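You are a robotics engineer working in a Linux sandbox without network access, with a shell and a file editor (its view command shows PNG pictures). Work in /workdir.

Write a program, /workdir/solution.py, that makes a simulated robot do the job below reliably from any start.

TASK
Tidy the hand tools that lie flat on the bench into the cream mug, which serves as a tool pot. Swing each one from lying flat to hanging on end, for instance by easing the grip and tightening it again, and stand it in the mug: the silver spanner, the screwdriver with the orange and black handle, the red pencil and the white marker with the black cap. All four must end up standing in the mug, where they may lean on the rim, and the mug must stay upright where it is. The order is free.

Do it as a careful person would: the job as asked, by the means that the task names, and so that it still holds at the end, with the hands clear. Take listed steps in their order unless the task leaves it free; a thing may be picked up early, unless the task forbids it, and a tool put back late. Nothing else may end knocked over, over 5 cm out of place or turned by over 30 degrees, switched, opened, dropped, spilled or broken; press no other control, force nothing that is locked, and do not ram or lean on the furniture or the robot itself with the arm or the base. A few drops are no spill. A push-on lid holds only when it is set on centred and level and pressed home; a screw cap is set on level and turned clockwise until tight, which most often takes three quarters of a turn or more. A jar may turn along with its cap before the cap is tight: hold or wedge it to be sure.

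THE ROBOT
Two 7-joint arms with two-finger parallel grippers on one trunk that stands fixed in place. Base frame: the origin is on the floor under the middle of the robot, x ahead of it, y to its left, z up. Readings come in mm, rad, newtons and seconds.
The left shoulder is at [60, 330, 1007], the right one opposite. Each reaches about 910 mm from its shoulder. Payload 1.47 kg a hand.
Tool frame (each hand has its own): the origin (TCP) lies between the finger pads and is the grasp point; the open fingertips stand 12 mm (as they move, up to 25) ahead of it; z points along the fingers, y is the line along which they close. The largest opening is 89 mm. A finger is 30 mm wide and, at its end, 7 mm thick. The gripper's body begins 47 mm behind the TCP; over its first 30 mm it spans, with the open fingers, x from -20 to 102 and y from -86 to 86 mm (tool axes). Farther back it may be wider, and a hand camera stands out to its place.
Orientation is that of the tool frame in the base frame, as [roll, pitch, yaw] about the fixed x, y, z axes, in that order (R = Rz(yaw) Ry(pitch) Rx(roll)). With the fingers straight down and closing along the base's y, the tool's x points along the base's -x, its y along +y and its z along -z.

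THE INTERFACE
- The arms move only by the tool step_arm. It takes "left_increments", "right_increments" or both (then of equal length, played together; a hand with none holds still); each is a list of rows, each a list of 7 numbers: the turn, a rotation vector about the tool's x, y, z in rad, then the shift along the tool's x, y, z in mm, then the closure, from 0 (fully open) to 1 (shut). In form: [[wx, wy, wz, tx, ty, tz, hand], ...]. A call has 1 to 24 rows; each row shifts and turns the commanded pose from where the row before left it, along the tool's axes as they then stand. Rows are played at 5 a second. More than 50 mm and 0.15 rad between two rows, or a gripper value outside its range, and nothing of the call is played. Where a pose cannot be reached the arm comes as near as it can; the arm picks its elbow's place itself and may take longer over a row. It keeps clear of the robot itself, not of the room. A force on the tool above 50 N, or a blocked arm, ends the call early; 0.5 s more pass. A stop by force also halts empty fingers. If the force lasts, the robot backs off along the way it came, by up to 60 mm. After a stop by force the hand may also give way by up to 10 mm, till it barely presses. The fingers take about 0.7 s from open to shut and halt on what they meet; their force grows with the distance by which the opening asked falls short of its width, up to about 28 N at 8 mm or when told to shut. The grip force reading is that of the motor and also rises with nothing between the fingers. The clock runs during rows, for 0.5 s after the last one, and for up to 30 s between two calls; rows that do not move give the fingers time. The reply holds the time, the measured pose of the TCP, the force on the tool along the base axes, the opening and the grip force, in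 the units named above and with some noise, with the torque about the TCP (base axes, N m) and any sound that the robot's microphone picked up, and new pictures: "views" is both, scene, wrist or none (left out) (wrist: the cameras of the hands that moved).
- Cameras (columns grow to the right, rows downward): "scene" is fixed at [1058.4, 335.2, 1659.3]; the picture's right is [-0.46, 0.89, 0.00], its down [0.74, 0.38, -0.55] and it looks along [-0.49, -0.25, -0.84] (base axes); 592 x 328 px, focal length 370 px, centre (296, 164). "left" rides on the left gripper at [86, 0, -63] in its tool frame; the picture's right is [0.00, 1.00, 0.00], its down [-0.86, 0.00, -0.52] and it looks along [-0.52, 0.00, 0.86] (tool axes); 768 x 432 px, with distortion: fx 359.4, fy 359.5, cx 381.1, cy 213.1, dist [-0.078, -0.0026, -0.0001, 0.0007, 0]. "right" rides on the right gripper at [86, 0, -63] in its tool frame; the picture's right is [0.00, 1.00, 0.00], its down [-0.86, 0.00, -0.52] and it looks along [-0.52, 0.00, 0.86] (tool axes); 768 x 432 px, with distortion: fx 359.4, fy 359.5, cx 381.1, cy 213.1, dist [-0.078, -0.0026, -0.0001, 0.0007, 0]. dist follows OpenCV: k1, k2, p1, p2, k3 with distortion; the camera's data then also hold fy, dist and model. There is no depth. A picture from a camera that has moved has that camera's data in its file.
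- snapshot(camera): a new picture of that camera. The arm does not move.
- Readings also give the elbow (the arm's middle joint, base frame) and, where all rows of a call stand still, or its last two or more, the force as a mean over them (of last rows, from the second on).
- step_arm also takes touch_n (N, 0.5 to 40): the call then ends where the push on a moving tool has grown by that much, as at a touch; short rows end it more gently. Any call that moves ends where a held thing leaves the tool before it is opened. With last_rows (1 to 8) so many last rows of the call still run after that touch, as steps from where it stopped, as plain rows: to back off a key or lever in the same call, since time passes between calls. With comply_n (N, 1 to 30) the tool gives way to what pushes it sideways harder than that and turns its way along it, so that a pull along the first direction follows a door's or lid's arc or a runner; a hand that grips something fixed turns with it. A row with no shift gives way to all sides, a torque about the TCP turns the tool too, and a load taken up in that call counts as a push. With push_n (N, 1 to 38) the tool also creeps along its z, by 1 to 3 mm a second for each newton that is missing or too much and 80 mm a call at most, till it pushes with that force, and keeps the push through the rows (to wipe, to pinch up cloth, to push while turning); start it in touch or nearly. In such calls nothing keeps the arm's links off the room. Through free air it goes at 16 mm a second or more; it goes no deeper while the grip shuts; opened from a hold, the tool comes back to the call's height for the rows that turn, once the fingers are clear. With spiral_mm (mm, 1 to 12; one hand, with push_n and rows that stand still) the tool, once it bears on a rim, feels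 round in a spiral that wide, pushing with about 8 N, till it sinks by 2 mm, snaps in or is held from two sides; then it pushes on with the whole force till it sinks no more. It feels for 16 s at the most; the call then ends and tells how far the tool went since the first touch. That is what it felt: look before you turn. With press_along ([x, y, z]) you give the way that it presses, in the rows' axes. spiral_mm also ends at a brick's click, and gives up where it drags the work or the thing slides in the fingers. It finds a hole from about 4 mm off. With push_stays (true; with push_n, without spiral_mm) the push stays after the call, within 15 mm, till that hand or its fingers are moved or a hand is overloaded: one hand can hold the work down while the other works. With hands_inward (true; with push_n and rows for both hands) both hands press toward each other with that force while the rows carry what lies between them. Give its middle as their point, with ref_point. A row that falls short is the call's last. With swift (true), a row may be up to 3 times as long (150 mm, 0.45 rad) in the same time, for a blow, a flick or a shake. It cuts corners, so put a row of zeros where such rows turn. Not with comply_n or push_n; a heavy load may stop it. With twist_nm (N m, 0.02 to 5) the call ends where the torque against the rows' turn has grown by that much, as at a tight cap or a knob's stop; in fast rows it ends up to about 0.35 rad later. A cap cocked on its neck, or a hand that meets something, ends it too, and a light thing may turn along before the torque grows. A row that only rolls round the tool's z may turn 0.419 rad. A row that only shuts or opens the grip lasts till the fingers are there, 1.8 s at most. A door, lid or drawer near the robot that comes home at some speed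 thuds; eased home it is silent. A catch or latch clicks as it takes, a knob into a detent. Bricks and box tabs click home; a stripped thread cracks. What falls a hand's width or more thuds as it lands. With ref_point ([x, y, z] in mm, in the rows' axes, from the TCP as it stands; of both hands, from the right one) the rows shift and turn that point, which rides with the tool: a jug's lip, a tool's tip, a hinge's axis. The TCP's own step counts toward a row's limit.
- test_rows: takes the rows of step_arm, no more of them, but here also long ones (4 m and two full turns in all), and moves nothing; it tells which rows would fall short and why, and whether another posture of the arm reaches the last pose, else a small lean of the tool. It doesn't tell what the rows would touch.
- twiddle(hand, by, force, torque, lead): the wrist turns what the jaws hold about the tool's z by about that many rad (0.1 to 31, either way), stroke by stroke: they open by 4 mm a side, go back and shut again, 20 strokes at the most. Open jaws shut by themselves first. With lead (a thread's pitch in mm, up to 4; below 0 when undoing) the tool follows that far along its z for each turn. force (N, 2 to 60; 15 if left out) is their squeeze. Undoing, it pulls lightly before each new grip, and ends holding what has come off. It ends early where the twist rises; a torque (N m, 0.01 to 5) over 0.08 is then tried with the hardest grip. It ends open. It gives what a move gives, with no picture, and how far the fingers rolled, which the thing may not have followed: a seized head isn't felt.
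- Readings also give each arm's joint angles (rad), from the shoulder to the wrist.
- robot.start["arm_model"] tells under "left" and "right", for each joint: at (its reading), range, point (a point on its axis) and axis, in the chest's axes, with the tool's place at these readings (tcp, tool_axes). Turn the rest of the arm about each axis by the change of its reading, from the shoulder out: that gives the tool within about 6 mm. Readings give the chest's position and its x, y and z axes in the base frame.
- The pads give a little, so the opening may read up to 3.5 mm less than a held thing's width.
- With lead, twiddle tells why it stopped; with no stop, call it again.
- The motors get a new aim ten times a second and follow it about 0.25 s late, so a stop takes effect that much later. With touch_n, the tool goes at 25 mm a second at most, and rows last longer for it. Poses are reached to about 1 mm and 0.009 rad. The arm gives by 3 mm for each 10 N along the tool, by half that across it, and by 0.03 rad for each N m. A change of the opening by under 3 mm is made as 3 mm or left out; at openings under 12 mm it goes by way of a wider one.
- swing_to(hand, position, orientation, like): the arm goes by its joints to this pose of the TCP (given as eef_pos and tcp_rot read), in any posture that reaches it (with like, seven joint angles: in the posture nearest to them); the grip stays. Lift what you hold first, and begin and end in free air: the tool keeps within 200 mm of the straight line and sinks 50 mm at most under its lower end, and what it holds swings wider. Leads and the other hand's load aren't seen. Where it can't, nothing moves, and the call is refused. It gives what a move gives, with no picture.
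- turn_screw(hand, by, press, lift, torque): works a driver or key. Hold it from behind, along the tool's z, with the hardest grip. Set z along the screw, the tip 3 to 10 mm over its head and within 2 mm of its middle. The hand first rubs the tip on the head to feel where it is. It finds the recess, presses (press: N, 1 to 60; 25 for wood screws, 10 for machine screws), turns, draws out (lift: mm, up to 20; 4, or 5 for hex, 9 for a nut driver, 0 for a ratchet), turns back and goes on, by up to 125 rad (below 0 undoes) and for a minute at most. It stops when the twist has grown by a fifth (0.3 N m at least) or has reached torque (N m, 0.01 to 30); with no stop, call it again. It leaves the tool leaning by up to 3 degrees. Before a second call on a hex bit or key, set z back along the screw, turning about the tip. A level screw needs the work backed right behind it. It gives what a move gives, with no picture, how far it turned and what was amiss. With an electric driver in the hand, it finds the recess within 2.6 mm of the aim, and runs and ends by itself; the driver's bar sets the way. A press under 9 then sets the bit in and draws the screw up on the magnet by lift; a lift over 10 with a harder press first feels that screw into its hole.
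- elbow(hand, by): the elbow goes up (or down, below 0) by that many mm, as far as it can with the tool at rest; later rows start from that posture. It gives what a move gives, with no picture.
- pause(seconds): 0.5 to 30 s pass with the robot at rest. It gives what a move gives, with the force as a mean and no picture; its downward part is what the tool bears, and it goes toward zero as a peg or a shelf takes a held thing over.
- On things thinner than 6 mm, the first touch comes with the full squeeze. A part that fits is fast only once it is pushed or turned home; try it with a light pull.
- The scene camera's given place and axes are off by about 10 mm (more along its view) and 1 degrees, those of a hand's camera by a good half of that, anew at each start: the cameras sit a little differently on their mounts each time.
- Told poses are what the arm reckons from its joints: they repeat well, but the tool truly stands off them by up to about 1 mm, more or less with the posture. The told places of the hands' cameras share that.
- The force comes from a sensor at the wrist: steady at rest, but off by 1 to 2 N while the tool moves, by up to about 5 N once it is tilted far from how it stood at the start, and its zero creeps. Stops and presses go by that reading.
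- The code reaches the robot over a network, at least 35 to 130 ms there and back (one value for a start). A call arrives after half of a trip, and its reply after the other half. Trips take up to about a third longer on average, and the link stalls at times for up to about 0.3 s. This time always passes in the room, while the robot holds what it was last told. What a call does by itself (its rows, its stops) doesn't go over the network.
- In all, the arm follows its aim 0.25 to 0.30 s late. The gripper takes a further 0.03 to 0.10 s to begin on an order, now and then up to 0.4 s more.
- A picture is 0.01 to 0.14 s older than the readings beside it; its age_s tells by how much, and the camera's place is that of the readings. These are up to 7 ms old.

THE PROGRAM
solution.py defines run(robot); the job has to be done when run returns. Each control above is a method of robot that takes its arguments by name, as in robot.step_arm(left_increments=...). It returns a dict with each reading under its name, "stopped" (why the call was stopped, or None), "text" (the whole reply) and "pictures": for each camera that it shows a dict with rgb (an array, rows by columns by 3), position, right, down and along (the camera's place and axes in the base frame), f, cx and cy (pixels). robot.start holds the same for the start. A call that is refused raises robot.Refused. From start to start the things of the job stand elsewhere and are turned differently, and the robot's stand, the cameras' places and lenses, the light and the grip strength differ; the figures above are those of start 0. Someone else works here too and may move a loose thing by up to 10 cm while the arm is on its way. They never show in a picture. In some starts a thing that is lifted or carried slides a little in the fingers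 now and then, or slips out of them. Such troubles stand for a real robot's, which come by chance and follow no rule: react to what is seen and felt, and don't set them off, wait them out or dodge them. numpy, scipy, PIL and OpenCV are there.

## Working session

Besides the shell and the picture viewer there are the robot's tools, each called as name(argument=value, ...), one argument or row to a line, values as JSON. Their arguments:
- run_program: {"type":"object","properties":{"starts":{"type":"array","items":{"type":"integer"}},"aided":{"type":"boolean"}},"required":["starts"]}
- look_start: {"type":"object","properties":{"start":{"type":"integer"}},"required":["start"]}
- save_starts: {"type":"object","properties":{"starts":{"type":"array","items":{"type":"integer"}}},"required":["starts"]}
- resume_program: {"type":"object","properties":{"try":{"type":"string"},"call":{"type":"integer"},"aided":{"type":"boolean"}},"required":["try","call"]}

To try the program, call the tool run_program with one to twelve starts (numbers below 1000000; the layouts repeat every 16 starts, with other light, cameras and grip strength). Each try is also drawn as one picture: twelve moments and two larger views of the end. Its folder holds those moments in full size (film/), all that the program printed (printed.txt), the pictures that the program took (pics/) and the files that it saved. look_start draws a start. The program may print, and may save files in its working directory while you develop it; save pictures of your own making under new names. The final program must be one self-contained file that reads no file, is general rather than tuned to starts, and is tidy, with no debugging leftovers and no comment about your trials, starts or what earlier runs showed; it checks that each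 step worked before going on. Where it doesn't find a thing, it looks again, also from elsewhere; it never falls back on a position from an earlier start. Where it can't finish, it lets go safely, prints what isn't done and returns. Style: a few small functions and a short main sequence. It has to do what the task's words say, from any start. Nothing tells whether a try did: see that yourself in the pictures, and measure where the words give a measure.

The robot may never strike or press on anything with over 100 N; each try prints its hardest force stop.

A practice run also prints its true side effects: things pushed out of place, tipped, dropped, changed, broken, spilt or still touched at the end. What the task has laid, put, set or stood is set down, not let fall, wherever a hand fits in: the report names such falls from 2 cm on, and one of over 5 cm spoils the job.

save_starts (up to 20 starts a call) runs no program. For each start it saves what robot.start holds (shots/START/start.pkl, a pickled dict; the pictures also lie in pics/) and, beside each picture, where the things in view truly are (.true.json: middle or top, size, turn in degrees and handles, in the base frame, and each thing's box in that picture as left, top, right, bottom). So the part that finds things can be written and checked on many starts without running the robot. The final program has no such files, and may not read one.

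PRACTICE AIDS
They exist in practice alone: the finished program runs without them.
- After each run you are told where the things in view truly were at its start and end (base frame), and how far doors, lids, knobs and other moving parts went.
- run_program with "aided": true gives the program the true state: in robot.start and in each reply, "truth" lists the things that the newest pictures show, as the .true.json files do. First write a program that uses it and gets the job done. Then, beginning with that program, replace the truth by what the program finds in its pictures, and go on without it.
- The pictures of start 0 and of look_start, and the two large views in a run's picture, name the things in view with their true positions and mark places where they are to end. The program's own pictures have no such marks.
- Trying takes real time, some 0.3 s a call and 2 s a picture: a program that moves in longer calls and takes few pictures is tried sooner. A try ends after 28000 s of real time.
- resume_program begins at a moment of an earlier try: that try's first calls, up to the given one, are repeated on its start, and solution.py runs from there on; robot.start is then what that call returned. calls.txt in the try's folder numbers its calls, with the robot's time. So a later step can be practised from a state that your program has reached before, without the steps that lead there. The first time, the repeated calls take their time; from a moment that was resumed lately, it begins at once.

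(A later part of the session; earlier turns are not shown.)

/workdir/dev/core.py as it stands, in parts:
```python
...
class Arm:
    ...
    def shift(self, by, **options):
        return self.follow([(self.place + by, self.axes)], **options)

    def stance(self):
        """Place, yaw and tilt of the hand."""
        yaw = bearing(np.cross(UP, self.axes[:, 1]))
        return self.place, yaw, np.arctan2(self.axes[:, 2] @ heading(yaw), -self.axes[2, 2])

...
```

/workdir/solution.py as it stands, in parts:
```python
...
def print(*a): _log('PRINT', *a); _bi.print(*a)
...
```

```bash
cd /workdir; for s in 14 17 20; do echo == $s; grep -n '' runs/012_start$s/log.txt | awk '/find_lying spanner/{c++} c>=3' | cut -d: -f2- | cut -c1-200 | grep -B7 -A4 'plan_carry' | head -70; done
```

```text
== 14
134  257.0 find_lying spanner [30] 0.63 mid [557. 316. 754.] ax [-25.  97.   0.] err [ 0.6 -4.7  0. ] (0.3s)
134  257.0 plan_grasp left (126, False, 0.0, False) [547.1 353.2 775. ] yaw 104 (0.1s)
135  258.4       step_ l [547 353 820] w 26.4 q [-0.6  0.3  0.5  2.2 -0.2  0.7  2. ] elb 1272 F [ 0. -0.  0.]  
136  260.7       step_ l [547 353 786] w 26.4 q [-0.5  0.4  0.5  2.2 -0.3  0.6  2. ] elb 1260 F [ 0. -0.  0.]  
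137  262.9       step_ l [547 353 775] w 26.4 q [-0.5  0.4  0.5  2.2 -0.3  0.6  2. ] elb 1256 F [0. 0. 0.] STOP stopped in row 8 (left hand): the force on the tool changed  
138  263.9       step_ l [547 353 775] w 13.3 q [-0.5  0.4  0.5  2.2 -0.3  0.6  2. ] elb 1256 F [0. 0. 0.]  
138  263.9 plan_carry [array([547., 353., 820.]), array([547., 353., 820.]), array([628., 352., 820.]), array([628., 352., 820.]), array([628., 352., 820.])] (0.4s)
139  266.5       step_ l [628 351 820] w 0.0 q [-0.5  0.6  0.5  1.8 -0.4  0.9  1.8] elb 1229 F [ 0. -0.  0.] STOP stopped in row 9 (left hand): the held thing left the tool;  
140  267.3       step_ l [628 351 820] w 0.0 q [-0.5  0.6  0.5  1.8 -0.4  0.9  1.8] elb 1229 F [-0. -0.  0.]  
141  268.5       step_ l [547 354 819] w 0.0 q [-0.6  0.3  0.5  2.2 -0.2  0.7  1.9] elb 1272 F [ 0. -0.  0.]  
142  269.3       step_ l [547 353 820] w 0.0 q [-0.6  0.3  0.5  2.1 -0.2  0.7  1.9] elb 1272 F [ 0. -0.  0.]  
--
167  312.5       step_ l [626 363 854] w 25.7 q [-0.4  0.5  0.4  1.8 -0.3  0.9  1.9] elb 1245 F [ 0. -0.  0.]  
168  312.5 find_lying spanner [35] 0.63 mid [636. 317. 754.] ax [-22.  98.   0.] err [ 0.1 -4.7  0. ] (0.6s)
168  312.5 plan_grasp left (126, False, 0.0, False) [627.9 354.3 775. ] yaw 102 (0.2s)
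169  314.0       step_ l [628 354 820] w 25.7 q [-0.4  0.5  0.4  1.8 -0.3  0.9  1.9] elb 1232 F [ 0. -0.  0.]  
170  316.2       step_ l [628 354 784] w 25.7 q [-0.4  0.6  0.4  1.8 -0.3  0.8  1.9] elb 1221 F [ 0. -0. -0.]  
171  318.4       step_ l [628 354 775] w 25.7 q [-0.4  0.6  0.4  1.8 -0.3  0.8  2. ] elb 1216 F [ 0. -0.  0.] STOP stopped in row 8 (left hand): the force on the tool changed  
172  319.4       step_ l [628 354 775] w 13.3 q [-0.4  0.6  0.4  1.8 -0.3  0.8  2. ] elb 1216 F [0. 0. 0.]  
172  319.4 plan_carry [array([628., 354., 820.]), array([628., 354., 820.]), array([628., 352., 820.]), array([628., 352., 820.]), array([628., 352., 820.])] (0.4s)
173  323.3       step_ l [628 352 820] w 0.0 q [-0.6  0.6  0.6  1.8 -0.4  0.9  0.8] elb 1225 F [0. 0. 0.] STOP stopped in row 15 (left hand): the held thing left the tool; 
174  324.1       step_ l [628 352 820] w 0.0 q [-0.6  0.6  0.6  1.8 -0.4  0.9  0.8] elb 1225 F [0. 0. 0.]  
175  326.7       step_ l [628 354 820] w 0.0 q [-0.4  0.5  0.4  1.8 -0.3  0.9  1.9] elb 1233 F [0. 0. 0.]  
176  327.6       step_ l [627 355 820] w 0.0 q [-0.4  0.5  0.4  1.8 -0.3  0.9  1.9] elb 1235 F [0. 0. 0.]  
--
201  368.6       step_ l [632 355 854] w 25.7 q [-0.2  0.5  0.2  1.8 -0.1  0.9  0.8] elb 1244 F [0. 0. 0.]  
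202  368.6 find_lying spanner [40] 0.60 mid [602. 322. 754.] ax [70. 72.  0.] err [-3.1 -3.2  0. ] (0.3s)
202  368.6 plan_grasp left (126, False, 0.0, False) [628.5 349.  775. ] yaw 45 (0.1s)
203  370.2       step_ l [629 349 820] w 25.7 q [-0.3  0.5  0.3  1.8 -0.2  0.8  0.9] elb 1236 F [0. 0. 0.]  
204  372.2       step_ l [628 350 784] w 25.7 q [-0.2  0.6  0.2  1.8 -0.2  0.8  0.9] elb 1224 F [ 0. -0.  0.]  
205  374.4       step_ l [629 349 775] w 25.7 q [-0.2  0.6  0.2  1.8 -0.2  0.7  0.9] elb 1220 F [-0. -0.  1.] STOP stopped in row 8 (left hand): the force on the tool changed  
206  375.4       step_ l [629 349 775] w 13.3 q [-0.2  0.6  0.2  1.8 -0.2  0.7  0.9] elb 1220 F [-0.  0.  0.]  
206  375.4 plan_carry [array([629., 349., 820.]), array([629., 349., 820.]), array([628., 352., 820.]), array([628., 352., 820.]), array([628., 352., 820.])] (0.3s)
207  380.3       step_ l [628 352 820] w 0.0 q [-0.5  0.6  0.6  1.8 -0.4  0.9 -0.9] elb 1228 F [ 0. -0.  0.] STOP stopped in row 21 (left hand): the held thing left the tool; 
208  381.1       step_ l [628 352 820] w 0.0 q [-0.5  0.6  0.6  1.8 -0.4  0.9 -0.9] elb 1228 F [ 0. -0.  0.]  
209  384.9       step_ l [629 350 820] w 0.0 q [-0.2  0.5  0.2  1.8 -0.1  0.8  0.8] elb 1237 F [ 0. -0.  0.]  
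210  385.7       step_ l [629 348 820] w 0.0 q [-0.2  0.5  0.2  1.8 -0.1  0.8  0.8] elb 1237 F [ 0. -0.  0.]  
--
259  464.6       step_ l [646 279 855] w 25.7 q [ 0.1  0.5  0.   1.7 -0.   1.  -0.5] elb 1237 F [0. 0. 0.]  
260  464.6 find_lying spanner [50] 0.68 mid [612. 298. 754.] ax [ 84. -53.   0.] err [-3.2  1.4  0. ] (0.3s)
260  464.6 plan_grasp left (126, False, 0.0, False) [643.9 278.1 775. ] yaw -32 (0.1s)
261  466.1       step_ l [644 278 820] w 25.7 q [ 0.   0.6  0.   1.7 -0.   0.9 -0.5] elb 1228 F [0. 0. 0.]  
262  468.3       step_ l [644 278 785] w 25.7 q [ 0.1  0.6  0.   1.7 -0.   0.8 -0.5] elb 1216 F [0. 0. 0.]  
263  470.5       step_ l [643 278 775] w 25.7 q [ 0.1  0.6  0.   1.7 -0.   0.8 -0.5] elb 1213 F [-0. -0.  0.] STOP stopped in row 8 (left hand): the force on the tool changed  
264  471.5       step_ l [643 278 775] w 13.3 q [ 0.   0.6  0.   1.7 -0.   0.8 -0.5] elb 1213 F [0. 0. 0.]  
264  471.5 plan_carry [array([643., 278., 820.]), array([643., 278., 820.]), array([628., 352., 820.]), array([628., 352., 820.]), array([628., 352., 820.])] (0.2s)
265  475.5       step_ l [629 351 820] w 13.3 q [-0.2  0.5  0.2  1.8 -0.1  0.8 -1.6] elb 1237 F [ 0.  0. -1.]  
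266  476.4       elbow l [629 351 820] w 13.3 q [-0.2  0.5  0.2  1.8 -0.1  0.8 -1.6] elb 1237 F [ 0.  0. -1.]  
267  480.0       step_ l [622 372 936] w 13.3 q [-1.   0.8  0.6  1.8  1.2  1.4 -2.4] elb 1192 F [-0.  0. -1.]  
268  484.1       swing r [ 461   66 1024] w 88.7 q [ 0.7 -0.1  0.2  2.4 -2.2  0.8  2.5] elb 1303 F [ 1. -0. -0.]  
== 17
133  251.3 find_lying spanner [30] 0.72 mid [655. 216. 754.] ax [ 97. -23.   0.] err [-0.7 -1.1  0. ] (0.5s)
133  251.3 plan_grasp left (126, False, 0.0, False) [692.2 207.1 775. ] yaw -13 (0.1s)
134  252.8       step_ l [693 206 821] w 25.6 q [ 0.1  0.8  0.2  1.4 -0.1  1.   0. ] elb 1182 F [ 0.  0. -0.]  
135  255.1       step_ l [692 208 785] w 25.6 q [ 0.1  0.8  0.2  1.4 -0.1  0.9  0. ] elb 1172 F [ 0.  0. -0.]  
136  257.1       step_ l [692 207 776] w 25.6 q [ 0.1  0.8  0.2  1.4 -0.1  0.9  0. ] elb 1167 F [0. 0. 1.] STOP stopped in row 7 (left hand): the force on the tool changed  
137  258.3       step_ l [692 207 776] w 13.2 q [ 0.1  0.8  0.2  1.4 -0.1  0.9  0. ] elb 1167 F [ 0. -0.  0.]  
137  258.3 plan_carry [array([692., 207., 890.]), array([692., 207., 890.]), array([650., 354., 890.]), array([650., 354., 890.]), array([650., 354., 820.])] (0.3s)
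138  260.0       step_ l [692 207 888] w 0.0 q [ 0.1  0.7  0.2  1.3 -0.1  1.2  0. ] elb 1203 F [ 0.  0. -1.] STOP stopped in row 5 (left hand): the held thing left the tool;  
139  260.8       step_ l [692 207 887] w 0.0 q [ 0.1  0.7  0.2  1.3 -0.1  1.2  0. ] elb 1203 F [0. 0. 0.]  
140  261.6       step_ l [692 207 888] w 0.0 q [ 0.1  0.7  0.2  1.3 -0.1  1.2  0. ] elb 1203 F [0. 0. 0.]  
141  262.5       step_ l [692 207 890] w 0.0 q [ 0.1  0.7  0.2  1.3 -0.1  1.2  0. ] elb 1203 F [0. 0. 0.]  
--
165  306.1       step_ l [705 216 855] w 25.6 q [ 0.1  0.8  0.2  1.3 -0.1  1.1  0.2] elb 1185 F [ 0.  0. -0.]  
166  306.1 find_lying spanner [35] 0.72 mid [665. 218. 754.] ax [100.  -7.   0.] err [-0.4 -1.6  0. ] (0.3s)
166  306.1 plan_grasp left (126, False, 0.0, False) [702.4 215.6 775. ] yaw -4 (0.1s)
167  307.6       step_ l [703 216 820] w 25.6 q [ 0.1  0.8  0.2  1.3 -0.1  1.   0.2] elb 1176 F [ 1. -0.  1.]  
168  309.8       step_ l [703 214 786] w 25.6 q [ 0.1  0.8  0.2  1.4 -0.1  1.   0.2] elb 1165 F [0. 0. 0.]  
169  312.1       step_ l [702 215 775] w 25.6 q [ 0.1  0.8  0.2  1.4 -0.1  0.9  0.2] elb 1161 F [ 0. -0.  1.] STOP stopped in row 8 (left hand): the force on the tool changed  
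170  313.1       step_ l [702 215 775] w 13.2 q [ 0.1  0.8  0.2  1.4 -0.1  0.9  0.2] elb 1161 F [ 0. -0.  1.]  
170  313.1 plan_carry [array([702., 215., 820.]), array([702., 215., 820.]), array([650., 354., 820.]), array([650., 354., 820.]), array([650., 354., 820.])] (0.6s)
171  317.3       step_ l [650 354 820] w 0.0 q [-0.3  0.6  0.3  1.7 -0.2  0.9 -0.9] elb 1223 F [0. 0. 0.] STOP stopped in row 17 (left hand): the held thing left the tool; 
172  318.1       step_ l [650 354 820] w 0.0 q [-0.3  0.6  0.3  1.7 -0.2  0.9 -0.9] elb 1223 F [0. 0. 0.]  
173  320.3       step_ l [702 215 820] w 0.0 q [ 0.1  0.8  0.1  1.3 -0.1  1.   0.2] elb 1177 F [ 1.  0. -0.]  
174  321.1       step_ l [702 215 821] w 0.0 q [ 0.1  0.8  0.1  1.3 -0.1  1.   0.2] elb 1179 F [0. 0. 0.]  
--
198  360.8       step_ l [648 357 856] w 25.6 q [ 0.   0.5 -0.1  1.7  0.1  1.  -0.8] elb 1236 F [ 0.  0. -0.]  
199  360.8 find_lying spanner [40] 0.72 mid [620. 379. 754.] ax [ 73. -69.   0.] err [-0.6 -1.7  0. ] (0.3s)
199  360.8 plan_grasp left (126, False, 0.0, False) [648.  353.1 775. ] yaw -43 (0.1s)
200  362.3       step_ l [648 353 820] w 25.6 q [ 0.   0.6 -0.1  1.7  0.1  0.9 -0.8] elb 1227 F [ 1. -0. -0.]  
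201  364.5       step_ l [648 353 785] w 25.6 q [ 0.   0.6 -0.1  1.7  0.1  0.8 -0.8] elb 1215 F [ 0. -0.  0.]  
202  366.4       step_ l [648 353 775] w 25.6 q [ 0.   0.6 -0.1  1.7  0.1  0.8 -0.8] elb 1210 F [0. 0. 1.] STOP stopped in row 7 (left hand): the force on the tool changed  
203  367.4       step_ l [648 353 775] w 13.2 q [ 0.   0.6 -0.1  1.7  0.1  0.8 -0.8] elb 1210 F [ 1. -0.  1.]  
203  367.4 plan_carry [array([648., 353., 820.]), array([648., 353., 820.]), array([650., 354., 820.]), array([650., 354., 820.]), array([650., 354., 820.])] (0.2s)
204  370.7       step_ l [650 354 819] w 13.2 q [-0.1  0.6  0.1  1.7 -0.1  0.9 -1.6] elb 1225 F [ 1.  0. -1.]  
205  371.6       elbow l [650 354 820] w 13.2 q [-0.1  0.6  0.1  1.7 -0.1  0.9 -1.6] elb 1226 F [ 1.  0. -1.]  
206  375.8       step_ l [643 373 935] w 13.2 q [-0.9  0.8  0.5  1.7  1.2  1.4 -2.4] elb 1186 F [-0.  0. -0.]  
207  379.9       swing r [ 482   71 1024] w 88.8 q [ 0.8 -0.   0.1  2.3 -2.2  0.8  2.5] elb 1300 F [ 1. -2.  1.]  
== 20
206  378.4 find_lying spanner [43] 0.62 mid [620. 232. 754.] ax [ 98. -22.   0.] err [-4.4  1.5  0. ] (0.3s)
206  378.4 plan_grasp left (126, False, 0.0, False) [656.6 224.1 775. ] yaw -12 (0.1s)
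207  379.9       step_ l [656 224 819] w 25.6 q [ 0.   0.6  0.2  1.6 -0.1  0.9  0. ] elb 1215 F [-1. -0.  0.]  
208  381.9       step_ l [657 224 785] w 25.6 q [ 0.   0.7  0.2  1.6 -0.1  0.8  0. ] elb 1203 F [-0. -0.  0.]  
209  384.1       step_ l [657 224 775] w 25.6 q [ 0.   0.7  0.2  1.6 -0.1  0.8  0. ] elb 1198 F [-1. -0.  0.] STOP stopped in row 8 (left hand): the force on the tool changed  
210  385.4       step_ l [657 224 775] w 13.2 q [ 0.   0.7  0.2  1.6 -0.1  0.8  0. ] elb 1197 F [-0.  0.  0.]  
210  385.4 plan_carry [array([657., 224., 820.]), array([657., 224., 820.]), array([665., 308., 820.]), array([665., 308., 820.]), array([665., 308., 820.])] (0.3s)
211  387.8       step_ l [665 308 820] w 0.0 q [-0.1  0.6  0.2  1.6 -0.1  0.9 -0.3] elb 1214 F [-1. -0. -0.] STOP stopped in row 8 (left hand): the held thing left the tool;  
212  388.6       step_ l [665 308 820] w 0.0 q [-0.1  0.6  0.2  1.6 -0.1  0.9 -0.3] elb 1215 F [-1.  0.  0.]  
213  390.0       step_ l [657 224 819] w 0.0 q [ 0.   0.6  0.2  1.6 -0.1  0.9  0. ] elb 1215 F [-1. -0.  0.]  
214  390.9       step_ l [657 225 820] w 0.0 q [ 0.   0.6  0.2  1.6 -0.1  0.9  0. ] elb 1216 F [-1.  0. -0.]  
--
238  430.8       step_ l [671 307 855] w 25.6 q [-0.   0.6  0.1  1.6 -0.1  1.  -0.1] elb 1221 F [-1.  0.  1.]  
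239  430.8 find_lying spanner [48] 0.59 mid [628. 313. 754.] ax [ 98. -18.   0.] err [-4.1  1.6  0. ] (0.3s)
239  430.8 plan_grasp left (126, False, 0.0, False) [665.3 305.9 775. ] yaw -10 (0.1s)
240  432.2       step_ l [665 306 821] w 25.6 q [-0.   0.6  0.1  1.6 -0.1  0.9 -0.1] elb 1215 F [-0.  0.  1.]  
241  434.5       step_ l [665 306 785] w 25.6 q [-0.   0.7  0.1  1.6 -0.1  0.8 -0.1] elb 1203 F [-1.  0.  0.]  
242  436.4       step_ l [665 305 775] w 25.6 q [-0.   0.7  0.1  1.6 -0.1  0.8 -0.1] elb 1198 F [-1.  0.  1.] STOP stopped in row 7 (left hand): the force on the tool changed  
243  437.4       step_ l [665 305 775] w 13.2 q [-0.   0.7  0.1  1.6 -0.1  0.8 -0.1] elb 1198 F [-0. -0.  1.]  
243  437.4 plan_carry [array([665., 305., 820.]), array([665., 305., 820.]), array([665., 308., 820.]), array([665., 308., 820.]), array([665., 308., 820.])] (0.3s)
244  441.8       step_ l [666 309 820] w 13.2 q [-0.2  0.6  0.3  1.6 -0.3  0.9 -1.4] elb 1212 F [-1.  0. -0.]  
245  442.7       elbow l [666 309 820] w 13.2 q [-0.2  0.6  0.3  1.6 -0.3  0.9 -1.4] elb 1212 F [-0.  0. -0.]  
246  446.2       step_ l [658 329 937] w 13.2 q [-1.1  1.   0.9  1.7  1.   1.2 -2.3] elb 1148 F [-1.  0. -0.]  
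247  450.4       swing r [ 495   37 1024] w 88.8 q [ 0.7 -0.   0.2  2.4 -2.2  0.8  2.5] elb 1301 F [ 0.  0. -0.]  
```

```bash
cd /workdir; ls runs/012_start14 runs/012_start14/film; cat runs/012_start14/printed.txt; sed -n 135,150p runs/012_start14/calls.txt | cut -c1-300; ls runs/012*/*.txt | head -20
```

```text
runs/012_start14:
calls.txt
film
film.png
log.txt
pics
printed.txt
rec.pkl
solution.py

runs/012_start14/film:
00_0s.png
01_25s.png
02_60s.png
03_83s.png
04_109s.png
05_137s.png
06_171s.png
07_217s.png
08_269s.png
09_335s.png
10_415s.png
11_517s.png
spanner: it has slipped
spanner: it has slipped
spanner: it has slipped
spanner: the fingers did not close on it
All four tools stand in the mug.
135 258.4 s step_arm
136 260.7 s step_arm
137 262.9 s step_arm
138 263.9 s step_arm
139 266.5 s step_arm
140 267.3 s step_arm
141 268.5 s step_arm
142 269.3 s step_arm
143 270.1 s step_arm
144 271.3 s step_arm
145 276.7 s step_arm
146 278.1 s step_arm
147 278.9 s step_arm
148 280.1 s step_arm
149 282.4 s step_arm
150 284.8 s swing_to
runs/012_start12/calls.txt
runs/012_start12/log.txt
runs/012_start12/printed.txt
runs/012_start14/calls.txt
runs/012_start14/log.txt
runs/012_start14/printed.txt
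runs/012_start16/calls.txt
runs/012_start16/log.txt
runs/012_start16/printed.txt
runs/012_start17/calls.txt
runs/012_start17/log.txt
runs/012_start17/printed.txt
runs/012_start18/calls.txt
runs/012_start18/log.txt
runs/012_start18/printed.txt
runs/012_start19/calls.txt
runs/012_start19/log.txt
runs/012_start19/printed.txt
runs/012_start20/calls.txt
runs/012_start20/log.txt
```

```bash
cd /workdir; cat runs/011_start14/printed.txt | head -40; tail -40 runs/011_start14/solution.py; python3 - <<'E'
import json,glob
f=glob.glob('shots/14/pics/*left*.true.json')+glob.glob('shots/14/*/*scene*.true.json')
print(f)
for g in f[:1]:
    d=json.load(open(g))
    for t in (d if isinstance(d,list) else d['things']):
        if 'spanner' in t['name']: print(t)
E
```

```text
None [694.2 424.4 828.9] 7.7
[('spanner', [556.0, 321.0, 754.0], -76.0), ('pencil', [660.0, 382.0, 782.0], -130.0)]
None [661.1 377.7 829.8] 7.7
[('spanner', [555.0, 321.0, 754.0], -76.0), ('pencil', [627.0, 336.0, 781.0], -130.0)]
None [626.9 328.4 830.2] 7.7
[('spanner', [534.0, 307.0, 754.0], -95.0), ('pencil', [593.0, 286.0, 782.0], -130.0)]
    inspect(arm, watcher, world)


def tidy(arms, world, tool):
    """Tries until the tool stands in the mug, or is not to be found."""
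    for _ in range(6):
        try:
            search_tool(arms, world, tool)
            if tool not in world.lying:
                return
            transfer(arms, world, tool)
        except (Setback, arms[0].robot.Refused) as trouble:
            print(f'{tool.name}: {trouble}')
            world.lying.pop(tool, None)
            for arm in sorted(arms, key=lambda arm: arm.place[2]):
                arm.park()


def run(robot):
    arms, world = [Arm(robot, 'left'), Arm(robot, 'right')], World()
    for arm in arms:
        _, yaw, tilt = arm.stance()
        arm.go((at_height(arm.shoulder + (320, 0, 0), TRAVEL + 110), yaw + 1.2 * arm.side, tilt))
    if search_bench(arms, world):
        for tool in TOOLS * 2:
            tidy(arms, world, tool)
    undone = [tool.name for tool in TOOLS if tool not in world.done]
    print(f'Not seen standing in the mug: {", ".join(undone)}.' if undone else 'All four tools stand in the mug.')


def run(robot):
    robot.start.setdefault('arm_model', {'left': {'point': [[60, 330, 0]]}})
    arm = Arm(robot, 'left'); arm.closure = 1.
    place, yaw, tilt = arm.stance(); spot = np.array([627., 329., 830.])
    poses = arm.route([(at_height(place, 830.), yaw, tilt), (at_height(place, 830.), yaw, tilt), (spot, yaw, tilt)])
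    for part in (poses[:5], poses[5:7], poses[7:]):
        print(arm.follow(part), arm.place, arm.width)
        r = robot.snapshot(camera='scene')
        print([(t['name'], t['centre'], t.get('yaw')) for t in r['truth'] if t['name'] in ('spanner', 'pencil')])
        robot.snapshot(camera='left')
['shots/14/pics/000_left.true.json', 'shots/14/pics/000_scene.true.json']
{'name': 'spanner', 'centre': [556.0, 321.0, 754.0], 'size': [174.0, 30.0, 9.0], 'yaw': -76.0, 'tilt': 1, 'foot_top_z': [748.0, 759.0], 'handles': [[556.0, 320.0, 754.0]], 'box': [421, 223, 541, 260]}
```

```bash
cd /workdir; cat > dev/exp1.py <<'E'


def run(robot):
    robot.start.setdefault('arm_model', {'left': {'point': [[60, 330, 0]]}, 'right': {'point': [[60, -330, 0]]}})
    arm, w = Arm(robot, 'left'), Arm(robot, 'right'); arm.closure = 1.
    place, yaw, tilt = arm.stance()
    print(robot.start['text'])
    def tell():
        r = robot.snapshot(camera='left')
        p = robot.pause(seconds=.5)
        print(arm.place, p['left_width'], p['left_finger_force'], p['left_wrist_force'], p['left_torque'], [(t['centre'], t.get('yaw'), t.get('tilt'), t.get('foot_top_z')) for t in r['truth'] if t['name'] in ('spanner',)])
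    tell()
    for d in ([0,0,5],[0,0,5],[0,0,10],[0,0,25],[40,0,0],[40,0,0],[0,0,60]):
        print(arm.shift(np.array(d, float)))
        tell()
E
cat dev/core.py dev/exp1.py > solution.py
```

```text
(no output)
```

resume_program(
  try="012_start14",
  call=138,
  aided=true,
)

```text
start 14: the program ran to its end; ended at 280 s after 23 calls; force stops 0; side effects: none; picture: runs/013_start14/film.png
truly, at the start (base frame, mm): spanner middle [556.0, 321.0, 754.0], turned -76.0 degrees; mug middle [662.0, 52.0, 797.0], turned -80.0 degrees; cross screwdriver middle [590.0, -150.0, 765.0], turned -90.0 degrees; pencil middle [690.0, 430.0, 754.0], turned -131.0 degrees; whiteboard marker middle [677.0, -176.0, 759.0], turned -90.0 degrees
truly, at the end (base frame, mm): spanner middle [627.0, 331.0, 754.0], turned -77.0 degrees; mug middle [662.0, 52.0, 797.0], turned -80.0 degrees; cross screwdriver middle [652.0, 54.0, 858.0], turned -101.0 degrees; pencil middle [634.0, 54.0, 836.0], turned 89.0 degrees; whiteboard marker middle [677.0, 80.0, 834.0], turned 36.0 degrees; short printed finger link middle [825.0, 305.0, 754.0], turned -114.0 degrees; long printed finger link middle [865.0, 335.0, 754.0], turned -38.0 degrees; home key middle [797.0, 554.0, 778.0], slid to -0.0 (shut 0.0, open 2.0); thumb nut middle [800.0, 160.0, 764.0], turned -63.0 degrees; clamp plate middle [800.0, 160.0, 762.0], turned -63.0 degrees; tilt down key middle [797.0, 582.0, 778.0], slid to -0.0 (shut 0.0, open 2.0); shutter key middle [831.0, 554.0, 778.0], slid to -0.0 (shut 0.0, open 2.0); toothed pulley middle [875.0, 205.0, 758.0], turned -90.0 degrees; tilt up key middle [831.0, 582.0, 778.0], slid to -0.0 (shut 0.0, open 2.0); elbow down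 key middle [797.0, 610.0, 778.0], slid to -0.0 (shut 0.0, open 2.0); elbow up key middle [831.0, 610.0, 778.0], slid to -0.0 (shut 0.0, open 2.0)
truly, parts that move: home key slides from 0 (shut) to 2 (open) mm: -0 at the start, -0 to -0 on the way, -0 at the end; shutter key slides from 0 (shut) to 2 (open) mm: -0 at the start, -0 to -0 on the way, -0 at the end; tilt down key slides from 0 (shut) to 2 (open) mm: -0 at the start, -0 to -0 on the way, -0 at the end; tilt up key slides from 0 (shut) to 2 (open) mm: -0 at the start, -0 to -0 on the way, -0 at the end; elbow down key slides from 0 (shut) to 2 (open) mm: -0 at the start, -0 to -0 on the way, -0 at the end; parts scale tare button slides from 0 (shut) to 2 (open) mm: -0 at the start, -0 to -0 on the way, -0 at the end; tight bore of the green idler wheel slides from 0 (shut) to 5 (open) mm: 0 at the start, 0 to 0 on the way, 0 at the end; lens focus ring turns from 0 (shut) to 120 (open) degrees: 0 at the start, 0 to 0 on the way, 0 at the end
clock: 263.9
left_eef_pos: [547.0, 353.3, 775.1]
left_tcp_rot: [-3.138, 0.002, 1.82]
left_wrist_force: [0.2, 0.1, 0.5]
left_mean force: [0.29, 0.02, 0.46]
left_torque: [-0.01, 0.04, -0.02]
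left_width: 13.3
left_finger_force: 26.0
left_joint angles: [-0.532, 0.419, 0.485, 2.162, -0.323, 0.632, 2.002]
left_elbow: [211.9, 391.0, 1256.1]
right_eef_pos: [400.2, -329.8, 1100.0]
right_tcp_rot: [3.14, -0.498, 0.302]
right_wrist_force: [0.2, -0.2, -0.1]
right_mean force: [0.27, -0.17, -0.14]
right_torque: [0.02, 0.05, 0.06]
right_width: 88.7
right_finger_force: 0.0
right_joint angles: [-0.052, -0.857, -0.04, 2.52, 0.176, 1.019, -0.443]
right_elbow: [-127.0, -322.0, 1239.0]
left joints allow a turn about the tool's z of: [5.585, -1.92]
chest position: [0.2, 0.0, 1006.9]
chest axes: [[1.0, 0.0, 0.0], [0.0, 1.0, 0.0], [0.0, 0.0, 1.0]]
[547.  353.3 775.1] 13.3 25.7 [0.3, 0.1, 0.4] [0.0, 0.04, -0.02] [([556.0, 321.0, 754.0], -75.0, 1, [748.0, 759.0])]
None
[546.7 353.5 779.3] 13.3 25.9 [0.2, -0.1, -0.7] [0.04, 0.04, 0.0] [([556.0, 321.0, 759.0], -75.0, 1, [753.0, 764.0])]
None
[546.6 353.4 784.7] 13.3 26.5 [0.1, -0.1, -0.9] [0.04, 0.03, 0.0] [([556.0, 321.0, 763.0], -75.0, 1, [758.0, 769.0])]
None
[546.2 353.3 794.4] 13.3 26.6 [0.2, -0.3, -0.8] [0.07, 0.04, 0.01] [([556.0, 321.0, 773.0], -75.0, 1, [768.0, 779.0])]
None
[546.6 352.9 819.6] 13.3 25.6 [0.2, -0.1, -0.8] [0.04, 0.03, 0.0] [([556.0, 321.0, 799.0], -75.0, 1, [793.0, 804.0])]
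None
[586.8 353.5 819.2] 13.3 25.8 [0.0, -0.1, -0.8] [0.04, 0.02, 0.01] [([596.0, 321.0, 798.0], -75.0, 1, [792.0, 804.0])]
stopped in row 2 (left hand): the held thing left the tool; the commanded pose is now the measured one
[627.2 353.3 820. ] 0.0 19.3 [0.0, -0.3, 0.1] [0.03, 0.01, 0.0] [([627.0, 331.0, 754.0], -77.0, 1, [748.0, 759.0])]
None
[627.1 353.7 879.7] 0.0 19.9 [0.2, -0.2, 0.0] [0.03, 0.04, 0.0] [([627.0, 331.0, 754.0], -77.0, 1, [748.0, 759.0])]
```

```bash
cd /workdir; for s in 3 12 14 16 17 18 19 20 21 22 23 24; do echo == $s; grep 'find_held\|PRINT' runs/012_start$s/log.txt | awk '{ if ($3=="PRINT") {printf "<<%s %s %s %s>> ", $4,$5,$6,$7} else {k=$4 " r" $9 " p" $11 " d" $13; if ($4!=last) printf "\n  %s: ", $4; last=$4; printf "(%s %s %s) ", $9,$11,$13 } }'; echo; done
```

```text
== 3

  marker: (123 -5 16) (123 -3 20) (122 -4 19) 
  screwdriver: (132 -8 18) (135 -8 18) 
  pencil: (144 2 27) (148 2 26) 
  spanner: (121 0 24) (127 -0 23) <<All four tools stand>> 
== 12

  marker: (122 -3 13) (119 -2 13) 
  screwdriver: (132 -9 17) (131 -9 16) 
  pencil: (160 -18 21) (158 -19 19) (157 -19 17) <<spanner: it has slipped>> 
  spanner: (121 0 20) (123 -1 23) <<All four tools stand>> 
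== 14

  marker: (124 -1 16) (122 0 18) 
  screwdriver: (131 -8 17) (130 -8 19) 
  pencil: (149 -0 27) (149 -2 22) (150 -2 21) <<spanner: it has slipped>> <<spanner: it has slipped>> <<spanner: it has slipped>> <<spanner: the fingers did>> 
  spanner: (123 0 24) (130 -1 23) <<All four tools stand>> 
== 16

  marker: (120 1 17) (118 0 17) 
  screwdriver: (134 -8 16) (135 -8 17) 
  pencil: (146 1 22) (144 2 27) 
  spanner: (119 -0 19) (122 -0 24) <<All four tools stand>> 
== 17

  marker: (113 -0 15) (113 1 18) (114 -0 17) 
  screwdriver: (125 -8 16) (126 -8 17) 
  pencil: (147 1 24) (143 0 23) <<spanner: it has slipped>> <<spanner: it has slipped>> 
  spanner: (128 -1 20) (125 -1 23) <<All four tools stand>> 
== 18

  marker: (122 -1 17) (121 0 15) <<screwdriver: the fingers did>> 
  screwdriver: (149 -8 19) (151 -9 16) 
  pencil: (151 0 24) (151 -0 24) <<spanner: it has slipped>> 
  spanner: (124 -1 20) (126 -1 23) <<All four tools stand>> 
== 19

  marker: (121 1 20) (122 -1 15) 
  screwdriver: (130 -8 22) (133 -8 19) 
  pencil: (147 0 26) (148 0 24) 
  spanner: (122 1 25) (123 -1 22) <<All four tools stand>> 
== 20

  marker: (121 0 18) (120 0 19) <<screwdriver: it has slipped>> 
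  screwdriver: (132 -8 20) (132 -8 20) <<pencil: it has slipped>> 
  pencil: (143 0 24) (143 1 23) <<spanner: it has slipped>> 
  spanner: (127 0 20) (126 -1 22) <<All four tools stand>> 
== 21

  marker: (121 -1 15) (117 1 18) 
  screwdriver: (132 -9 18) (131 -9 18) 
  pencil: (146 -1 20) (144 -2 18) 
  spanner: (127 -1 16) (125 -1 21) <<All four tools stand>> 
== 22

  marker: (115 0 17) (115 1 18) (115 -0 15) 
  screwdriver: (127 -9 19) (130 -9 16) 
  pencil: (148 0 24) (148 -1 21) 
  spanner: (123 -0 21) (123 -1 22) <<All four tools stand>> 
== 23

  marker: (121 -0 15) (121 -1 16) <<screwdriver: it is first>> <<screwdriver: it has slipped>> 
  screwdriver: (127 -9 16) (130 -8 17) 
  pencil: (150 -10 27) (150 -10 27) (151 -11 25) 
  spanner: (130 -4 22) (134 -4 23) (130 -5 22) <<All four tools stand>> 
== 24

  marker: (117 -1 17) (115 1 18) (115 1 18) 
  screwdriver: (131 -8 18) (131 -9 18) <<pencil: the fingers did>> 
  pencil: (126 0 24) (128 -1 22) 
  spanner: (125 1 21) (125 -0 23) <<All four tools stand>> 
```

```bash
cd /workdir; cat > dev/exp1.py <<'E'


def run(robot):
    robot.start.setdefault('arm_model', {'left': {'point': [[60, 330, 0]]}, 'right': {'point': [[60, -330, 0]]}})
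    arm, w = Arm(robot, 'left'), Arm(robot, 'right'); arm.closure = 1.
    place, yaw, tilt = arm.stance()
    def tell():
        r = robot.snapshot(camera='left')
        p = robot.pause(seconds=.5)
        print(arm.place, p['left_width'], p['left_finger_force'], p['left_wrist_force'], p['left_torque'], [(t['centre'], t.get('yaw'), t.get('tilt'), t.get('foot_top_z')) for t in r['truth'] if t['name'] in ('spanner',)])
        return p['left_width']
    for d, step in [([0,0,45], 35)] + [([20,0,0], 4)] * 5 + [([-20,0,0], 4)] * 5 + [([40,0,0], 35), ([-40,0,0], 35)] * 3:
        print(arm.shift(np.array(d, float), step=step))
        if tell() < 2: break
E
cat dev/core.py dev/exp1.py > solution.py
```

```text
(no output)
```

resume_program(
  try="012_start14",
  call=138,
  aided=true,
)

```text
start 14: the program ran to its end; ended at 309 s after 51 calls; force stops 0; side effects: spanner is still touched; picture: runs/014_start14/film.png
truly, at the start (base frame, mm): spanner middle [556.0, 321.0, 754.0], turned -76.0 degrees; mug middle [662.0, 52.0, 797.0], turned -80.0 degrees; cross screwdriver middle [590.0, -150.0, 765.0], turned -90.0 degrees; pencil middle [690.0, 430.0, 754.0], turned -131.0 degrees; whiteboard marker middle [677.0, -176.0, 759.0], turned -90.0 degrees
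truly, at the end (base frame, mm): spanner middle [556.0, 321.0, 798.0], turned -75.0 degrees; mug middle [662.0, 52.0, 797.0], turned -80.0 degrees; cross screwdriver middle [652.0, 54.0, 858.0], turned -101.0 degrees; pencil middle [634.0, 54.0, 836.0], turned 89.0 degrees; whiteboard marker middle [677.0, 80.0, 834.0], turned 36.0 degrees; short printed finger link middle [825.0, 305.0, 754.0], turned -114.0 degrees; thumb nut middle [800.0, 160.0, 764.0], turned -63.0 degrees; home key middle [797.0, 554.0, 778.0], slid to -0.0 (shut 0.0, open 2.0); clamp plate middle [800.0, 160.0, 762.0], turned -63.0 degrees; tilt down key middle [797.0, 582.0, 778.0], slid to -0.0 (shut 0.0, open 2.0); shutter key middle [831.0, 554.0, 778.0], slid to -0.0 (shut 0.0, open 2.0); elbow down key middle [797.0, 610.0, 778.0], slid to -0.0 (shut 0.0, open 2.0); toothed pulley middle [875.0, 205.0, 758.0], turned -90.0 degrees; tilt up key middle [831.0, 582.0, 778.0], slid to -0.0 (shut 0.0, open 2.0); lift down key middle [797.0, 638.0, 778.0], slid to -0.0 (shut 0.0, open 2.0); elbow up key middle [831.0, 610.0, 778.0], slid to -0.0 (shut 0.0, open 2.0)
truly, parts that move: home key slides from 0 (shut) to 2 (open) mm: -0 at the start, -0 to -0 on the way, -0 at the end; tilt down key slides from 0 (shut) to 2 (open) mm: -0 at the start, -0 to -0 on the way, -0 at the end; shutter key slides from 0 (shut) to 2 (open) mm: -0 at the start, -0 to -0 on the way, -0 at the end; elbow down key slides from 0 (shut) to 2 (open) mm: -0 at the start, -0 to -0 on the way, -0 at the end; tilt up key slides from 0 (shut) to 2 (open) mm: -0 at the start, -0 to -0 on the way, -0 at the end; lift down key slides from 0 (shut) to 2 (open) mm: -0 at the start, -0 to -0 on the way, -0 at the end;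 elbow up key slides from 0 (shut) to 2 (open) mm: -0 at the start, -0 to -0 on the way, -0 at the end
None
[546.3 353.  819.8] 13.3 26.0 [0.2, 0.1, -0.9] [0.02, 0.04, 0.0] [([556.0, 321.0, 799.0], -75.0, 1, [793.0, 804.0])]
None
[566.9 353.7 819.3] 13.3 26.0 [0.3, -0.1, -0.7] [0.04, 0.05, 0.0] [([576.0, 321.0, 798.0], -75.0, 1, [792.0, 804.0])]
None
[586.8 353.5 820. ] 13.3 26.3 [0.1, -0.2, -0.7] [0.05, 0.02, 0.01] [([596.0, 321.0, 799.0], -75.0, 1, [793.0, 804.0])]
None
[605.6 353.6 819.5] 13.3 26.0 [0.1, 0.1, -0.8] [0.01, 0.03, 0.0] [([615.0, 321.0, 798.0], -75.0, 1, [793.0, 804.0])]
None
[626.5 354.  819.8] 13.3 25.6 [0.1, -0.2, -0.6] [0.04, 0.03, 0.01] [([636.0, 322.0, 798.0], -75.0, 1, [793.0, 804.0])]
None
[645.8 353.9 819.3] 13.3 25.8 [0.2, -0.1, -0.8] [0.02, 0.05, 0.0] [([655.0, 322.0, 798.0], -75.0, 1, [792.0, 804.0])]
None
[626.  353.9 819.9] 13.3 25.6 [0.1, -0.3, -0.7] [0.07, 0.02, 0.0] [([635.0, 321.0, 799.0], -75.0, 1, [793.0, 804.0])]
None
[606.  354.  819.4] 13.3 26.0 [0.1, -0.1, -0.9] [0.03, 0.02, 0.0] [([615.0, 322.0, 798.0], -75.0, 1, [792.0, 804.0])]
None
[586.2 353.5 819.4] 13.3 25.8 [0.4, -0.2, -0.6] [0.06, 0.07, 0.0] [([596.0, 321.0, 798.0], -75.0, 1, [793.0, 804.0])]
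None
[566.2 353.3 819.5] 13.3 26.1 [0.1, -0.1, -0.8] [0.04, 0.03, 0.01] [([576.0, 321.0, 798.0], -75.0, 1, [793.0, 804.0])]
None
[546.9 353.6 819.7] 13.3 25.9 [0.2, 0.0, -0.7] [0.02, 0.04, 0.0] [([556.0, 321.0, 799.0], -75.0, 1, [793.0, 804.0])]
None
[586.5 353.1 819.1] 13.3 25.6 [0.1, -0.1, -0.6] [0.04, 0.03, 0.0] [([596.0, 321.0, 798.0], -75.0, 1, [792.0, 803.0])]
None
[547.  352.8 819.2] 13.3 26.1 [0.1, -0.2, -0.7] [0.05, 0.04, 0.01] [([557.0, 321.0, 798.0], -75.0, 1, [792.0, 804.0])]
None
[587.4 353.6 818.8] 13.3 26.0 [0.1, -0.2, -0.6] [0.06, 0.03, 0.0] [([596.0, 321.0, 798.0], -75.0, 1, [792.0, 803.0])]
None
[546.4 353.2 819.1] 13.3 26.3 [0.1, -0.1, -0.6] [0.04, 0.03, 0.0] [([556.0, 321.0, 798.0], -75.0, 1, [792.0, 803.0])]
None
[586.5 353.2 818.7] 13.3 25.9 [0.2, -0.3, -0.6] [0.07, 0.05, 0.0] [([596.0, 321.0, 798.0], -75.0, 1, [792.0, 803.0])]
None
[546.3 353.4 818.9] 13.3 26.1 [0.3, -0.3, -0.6] [0.06, 0.05, 0.0] [([556.0, 321.0, 798.0], -75.0, 1, [792.0, 804.0])]
```

```bash
cd /workdir; awk '$1>=52 && $1<=82' runs/012_start16/log.txt | cut -c1-210; echo; awk '$1>=114 && $1<=126' runs/012_start17/log.txt | cut -c1-210; echo;  awk '$1>=44 && $1<=56' runs/012_start20/log.txt | cut -c1-210
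```

```text
 53  112.3       swing l [ 400  330 1100] w 88.7 q [-0.1 -0.9 -0.   2.5  0.2  1.  -0.4] elb 1239 F [ 1. -0.  0.]  
 54  113.0       step_ l [ 400  330 1100] w 88.7 q [-0.1 -0.9 -0.   2.5  0.2  1.  -0.4] elb 1239 F [ 0. -0.  0.]  
 55  114.4       step_ r [655 -64 994] w 88.7 q [-0.7  0.7  1.   1.8  0.9  0.7 -1.9] elb 1221 F [-0.  0.  0.]  
 57  116.8       step_ r [ 673   26 1054] w 88.7 q [ 0.   0.6  0.6  1.2  0.2  1.  -1. ] elb 1219 F [0. 0. 1.]  
 59  119.3       swing r [ 400 -331 1099] w 88.7 q [-0.1 -0.9 -0.   2.5  0.2  1.  -0.5] elb 1238 F [-0.  0.  0.]  
 60  120.9       step_ r [ 400 -330 1100] w 88.7 q [-0.1 -0.9 -0.   2.5  0.2  1.  -0.4] elb 1238 F [-0.  0.  0.]  
 60  120.9 find_mug [12, 13, 14] 0.48 [682.4  76.5 750. ] err [-1.6 -1.5] (0.3s)
 60  120.9 find_handle 75 true 77.0 (0.0s)
 60  120.9 find_standing marker [12, 13, 14] 0.59 mid [699.  83. 837.] ax [ -1.   7. 100.] err [-2.  -2.8  3.1] (0.5s)
 60  120.9 plan_grasp right (129, False, -0.2, False) [636.1 -54.5 775. ] yaw -17 (0.1s)
 61  123.0       step_ r [ 400 -330 1100] w 20.5 q [-0.1 -0.9 -0.   2.5  0.2  1.  -0.4] elb 1239 F [-1.  0.  0.]  
 62  126.8       step_ r [ 617  -64 1011] w 20.5 q [ 0.2  0.8  0.4  0.9 -0.2  1.7  0.8] elb 1185 F [-0.  0.  0.]  
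 63  128.6       step_ r [635 -55 855] w 20.5 q [ 0.2  0.9  0.4  1.1 -0.2  1.4  0.8] elb 1157 F [-0.  0.  0.]  
 64  128.6 find_lying screwdriver [15] 0.61 mid [702. -75. 766.] ax [-96.  29.   0.] err [ 89.5 -28.3   0.5] (0.3s)
 64  128.6 plan_grasp right (129, False, -0.2, False) [674.6 -67.  775. ] yaw 162 (0.1s)
 65  130.5       step_ r [636 -54 854] w 20.5 q [ 0.2  0.9  0.4  1.1 -0.2  1.4  0.8] elb 1156 F [0. 0. 1.]  
 66  132.9       step_ r [ 622  -65 1010] w 20.5 q [ 0.3  1.   0.4  0.4 -0.3  2.   0.4] elb 1122 F [-0.  0.  0.]  
 67  135.0       step_ r [ 616  -80 1010] w 20.5 q [ 0.3  0.8  0.4  0.8 -0.3  1.8 -0.4] elb 1184 F [-0.  0.  0.]  
 67  135.0 SHORT right [ 675.  -67. 1010.] [163. -11.] by [-59. -13.  -0.] 107.0
 68  138.6       step_ r [675 -66 855] w 20.5 q [ 0.   0.8  0.6  1.4 -0.7  1.  -2. ] elb 1184 F [-0.  0.  0.]  
 69  138.6 find_lying screwdriver [16] 0.68 mid [604. -47. 766.] ax [ 96. -28.   0.] err [-7.8  0.1  0.5] (0.3s)
 69  138.6 plan_grasp right (129, False, -0.2, False) [631.2 -54.7 775. ] yaw -16 (0.1s)
 70  139.8       step_ r [675 -66 855] w 20.5 q [ 0.   0.8  0.6  1.4 -0.7  1.  -2. ] elb 1184 F [-0.  0.  0.]  
 71  144.0       step_ r [ 646  -65 1010] w 20.5 q [ 0.4  1.   0.3  0.4 -0.4  1.9 -0.8] elb 1124 F [-0.  0.  0.]  
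 72  145.0       step_ r [ 642  -67 1008] w 20.5 q [ 0.4  1.   0.2  0.4 -0.3  1.9 -0.7] elb 1127 F [0. 0. 0.]  
 72  145.0 SHORT right [ 616.  -62. 1010.] [-16. -11.] by [26. -5. -2.] 86.0
 73  148.3       step_ r [631 -55 855] w 20.5 q [0.4 0.8 0.  1.2 0.1 1.3 0.7] elb 1169 F [0. 0. 0.]  
 74  148.3 find_lying screwdriver [17] 0.71 mid [612. -48. 766.] ax [ 96. -30.   0.] err [-0.3 -0.7  0.5] (0.3s)
 74  148.3 plan_grasp right (129, False, -0.2, False) [638.5 -56.  775. ] yaw -17 (0.1s)
 75  149.7       step_ r [639 -56 821] w 20.5 q [0.4 0.9 0.  1.1 0.1 1.3 0.7] elb 1152 F [-0.  0.  0.]  
 76  151.9       step_ r [638 -56 784] w 20.5 q [0.4 0.9 0.  1.1 0.1 1.2 0.7] elb 1138 F [-0. -0.  0.]  
 77  153.6       step_ r [638 -56 778] w 20.5 q [0.4 0.9 0.  1.2 0.1 1.2 0.7] elb 1136 F [-0. -0.  2.] STOP stopped in row 6 (right hand): the force on the tool changed 
 78  154.6       step_ r [638 -56 778] w 5.9 q [0.4 0.9 0.  1.2 0.1 1.2 0.7] elb 1136 F [-0.  0.  1.]  
 78  154.6 plan_carry [array([638., -56., 820.]), array([638., -56., 820.]), array([ 647., -218.,  820.]), array([ 647., -218.,  820.]), array([ 647., -218.,  820.])] (0.3s)
 79  160.2       step_ r [ 647 -218  819] w 5.9 q [ 0.1  0.6  0.2  1.6 -0.4  1.  -1.2] elb 1213 F [-0.  0. -1.]  
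 80  161.2       step_ r [ 647 -218  819] w 5.9 q [ 0.   0.6  0.3  1.6 -0.4  0.9 -1.3] elb 1217 F [-0.  0. -0.]  
 81  162.1       elbow r [ 647 -218  819] w 5.9 q [ 0.   0.6  0.3  1.6 -0.4  0.9 -1.3] elb 1217 F [ 0.  0. -0.]  
 82  165.6       step_ r [ 645 -226  940] w 5.9 q [-0.9  0.7  0.8  1.8  1.   1.1 -2.2] elb 1197 F [-1.  0. -1.]  

114  221.6       step_ l [641  81 916] w 7.6 q [-0.3  0.6  0.5  2.   1.8  1.  -2.7] elb 1226 F [ 0.  0. -0.]  
115  224.0       step_ l [641  81 903] w 7.6 q [-0.3  0.6  0.5  2.   1.8  1.  -2.8] elb 1218 F [0. 0. 0.] STOP stopped in row 9 (left hand): the force on the tool changed  
115  224.0 lower True foot [ 0.2  1.  -1.4] (9.3s)
116  225.0       step_ l [641  81 903] w 19.2 q [-0.3  0.6  0.5  2.   1.8  1.  -2.8] elb 1218 F [ 0.  0. -0.]  
117  226.8       step_ l [626 118 906] w 19.2 q [-0.4  0.6  0.5  2.   1.7  1.1 -2.7] elb 1230 F [ 0. -0.  0.]  
118  228.4       step_ l [ 600  184 1026] w 19.2 q [-0.6  0.2  0.4  2.2  1.6  1.3 -2.5] elb 1285 F [ 0. -0. -0.]  
119  229.8       step_ l [ 600  183 1026] w 88.8 q [-0.6  0.2  0.4  2.2  1.6  1.3 -2.5] elb 1284 F [0. 0. 0.]  
120  230.7       swing r [ 483   71 1025] w 88.8 q [ 0.8 -0.   0.1  2.3 -2.2  0.8  2.5] elb 1300 F [ 0. -2.  0.]  
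121  230.7 REFUSED swing_to right it found no way there; nothing moved
122  234.2       step_ r [ 400 -330 1097] w 88.8 q [ 0.8 -1.1 -0.6  2.5 -0.6  1.2  0.2] elb 1173 F [ 1. -1.  1.]  
123  235.1       step_ r [ 401 -331 1098] w 88.8 q [ 0.8 -1.1 -0.6  2.5 -0.6  1.2  0.2] elb 1174 F [ 1. -1.  0.]  
124  236.6       step_ l [630 206 994] w 88.8 q [-0.5  0.3  0.4  2.   1.4  1.1 -2.2] elb 1278 F [ 0. -0. -0.]  
126  239.1       step_ l [ 663  121 1054] w 88.8 q [-0.1  0.3  0.4  1.6  0.5  1.  -1.2] elb 1272 F [ 0.  0. -0.]  

 44   94.3       step_ r [711  19 892] w 16.8 q [-0.4  1.3  1.1  1.5  1.1  0.6 -2.4] elb 1066 F [ 0. -0. -0.]  
 45   97.2       step_ r [711  19 875] w 16.8 q [-0.4  1.3  1.1  1.5  1.1  0.6 -2.4] elb 1058 F [ 0. -0.  0.] STOP stopped in row 11 (right hand): the force on the tool change 
 45   97.2 lower True foot [-0.3  0.6 -4.6] (10.4s)
 46   98.2       step_ r [711  19 875] w 28.3 q [-0.4  1.3  1.1  1.5  1.1  0.6 -2.4] elb 1059 F [0. 0. 0.]  
 47  100.0       step_ r [700 -20 880] w 28.3 q [-0.5  1.3  1.1  1.6  1.1  0.6 -2.4] elb 1072 F [-0.  0. -0.]  
 48  101.5       step_ r [ 682  -88 1000] w 28.3 q [-0.8  1.   1.2  1.8  1.1  0.7 -2.3] elb 1154 F [ 0.  0. -0.]  
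 49  102.7       step_ r [ 682  -88 1000] w 88.8 q [-0.8  1.   1.2  1.8  1.1  0.7 -2.3] elb 1154 F [ 0.  0. -0.]  
 50  103.6       swing l [ 491    3 1024] w 88.8 q [ 0.7 -0.1  0.2  2.4 -2.2  0.8  2.5] elb 1304 F [-0.  0. -0.]  
 51  103.6 REFUSED swing_to left it found no way there; nothing moved
 52  107.4       step_ l [ 400  331 1100] w 88.8 q [ 0.8 -1.1 -0.6  2.5 -0.6  1.2  0.2] elb 1177 F [-0. -0. -0.]  
 53  109.0       step_ l [ 399  330 1100] w 88.8 q [ 0.8 -1.1 -0.6  2.5 -0.6  1.2  0.2] elb 1177 F [-0.  0. -0.]  
 54  110.4       step_ r [ 660 -112  993] w 88.8 q [-0.8  0.6  1.1  1.9  1.   0.7 -2. ] elb 1226 F [0. 0. 0.]  
 56  113.0       step_ r [ 684  -24 1054] w 88.8 q [-0.1  0.6  0.6  1.3  0.2  1.  -1. ] elb 1227 F [ 0. -0.  0.]  
```

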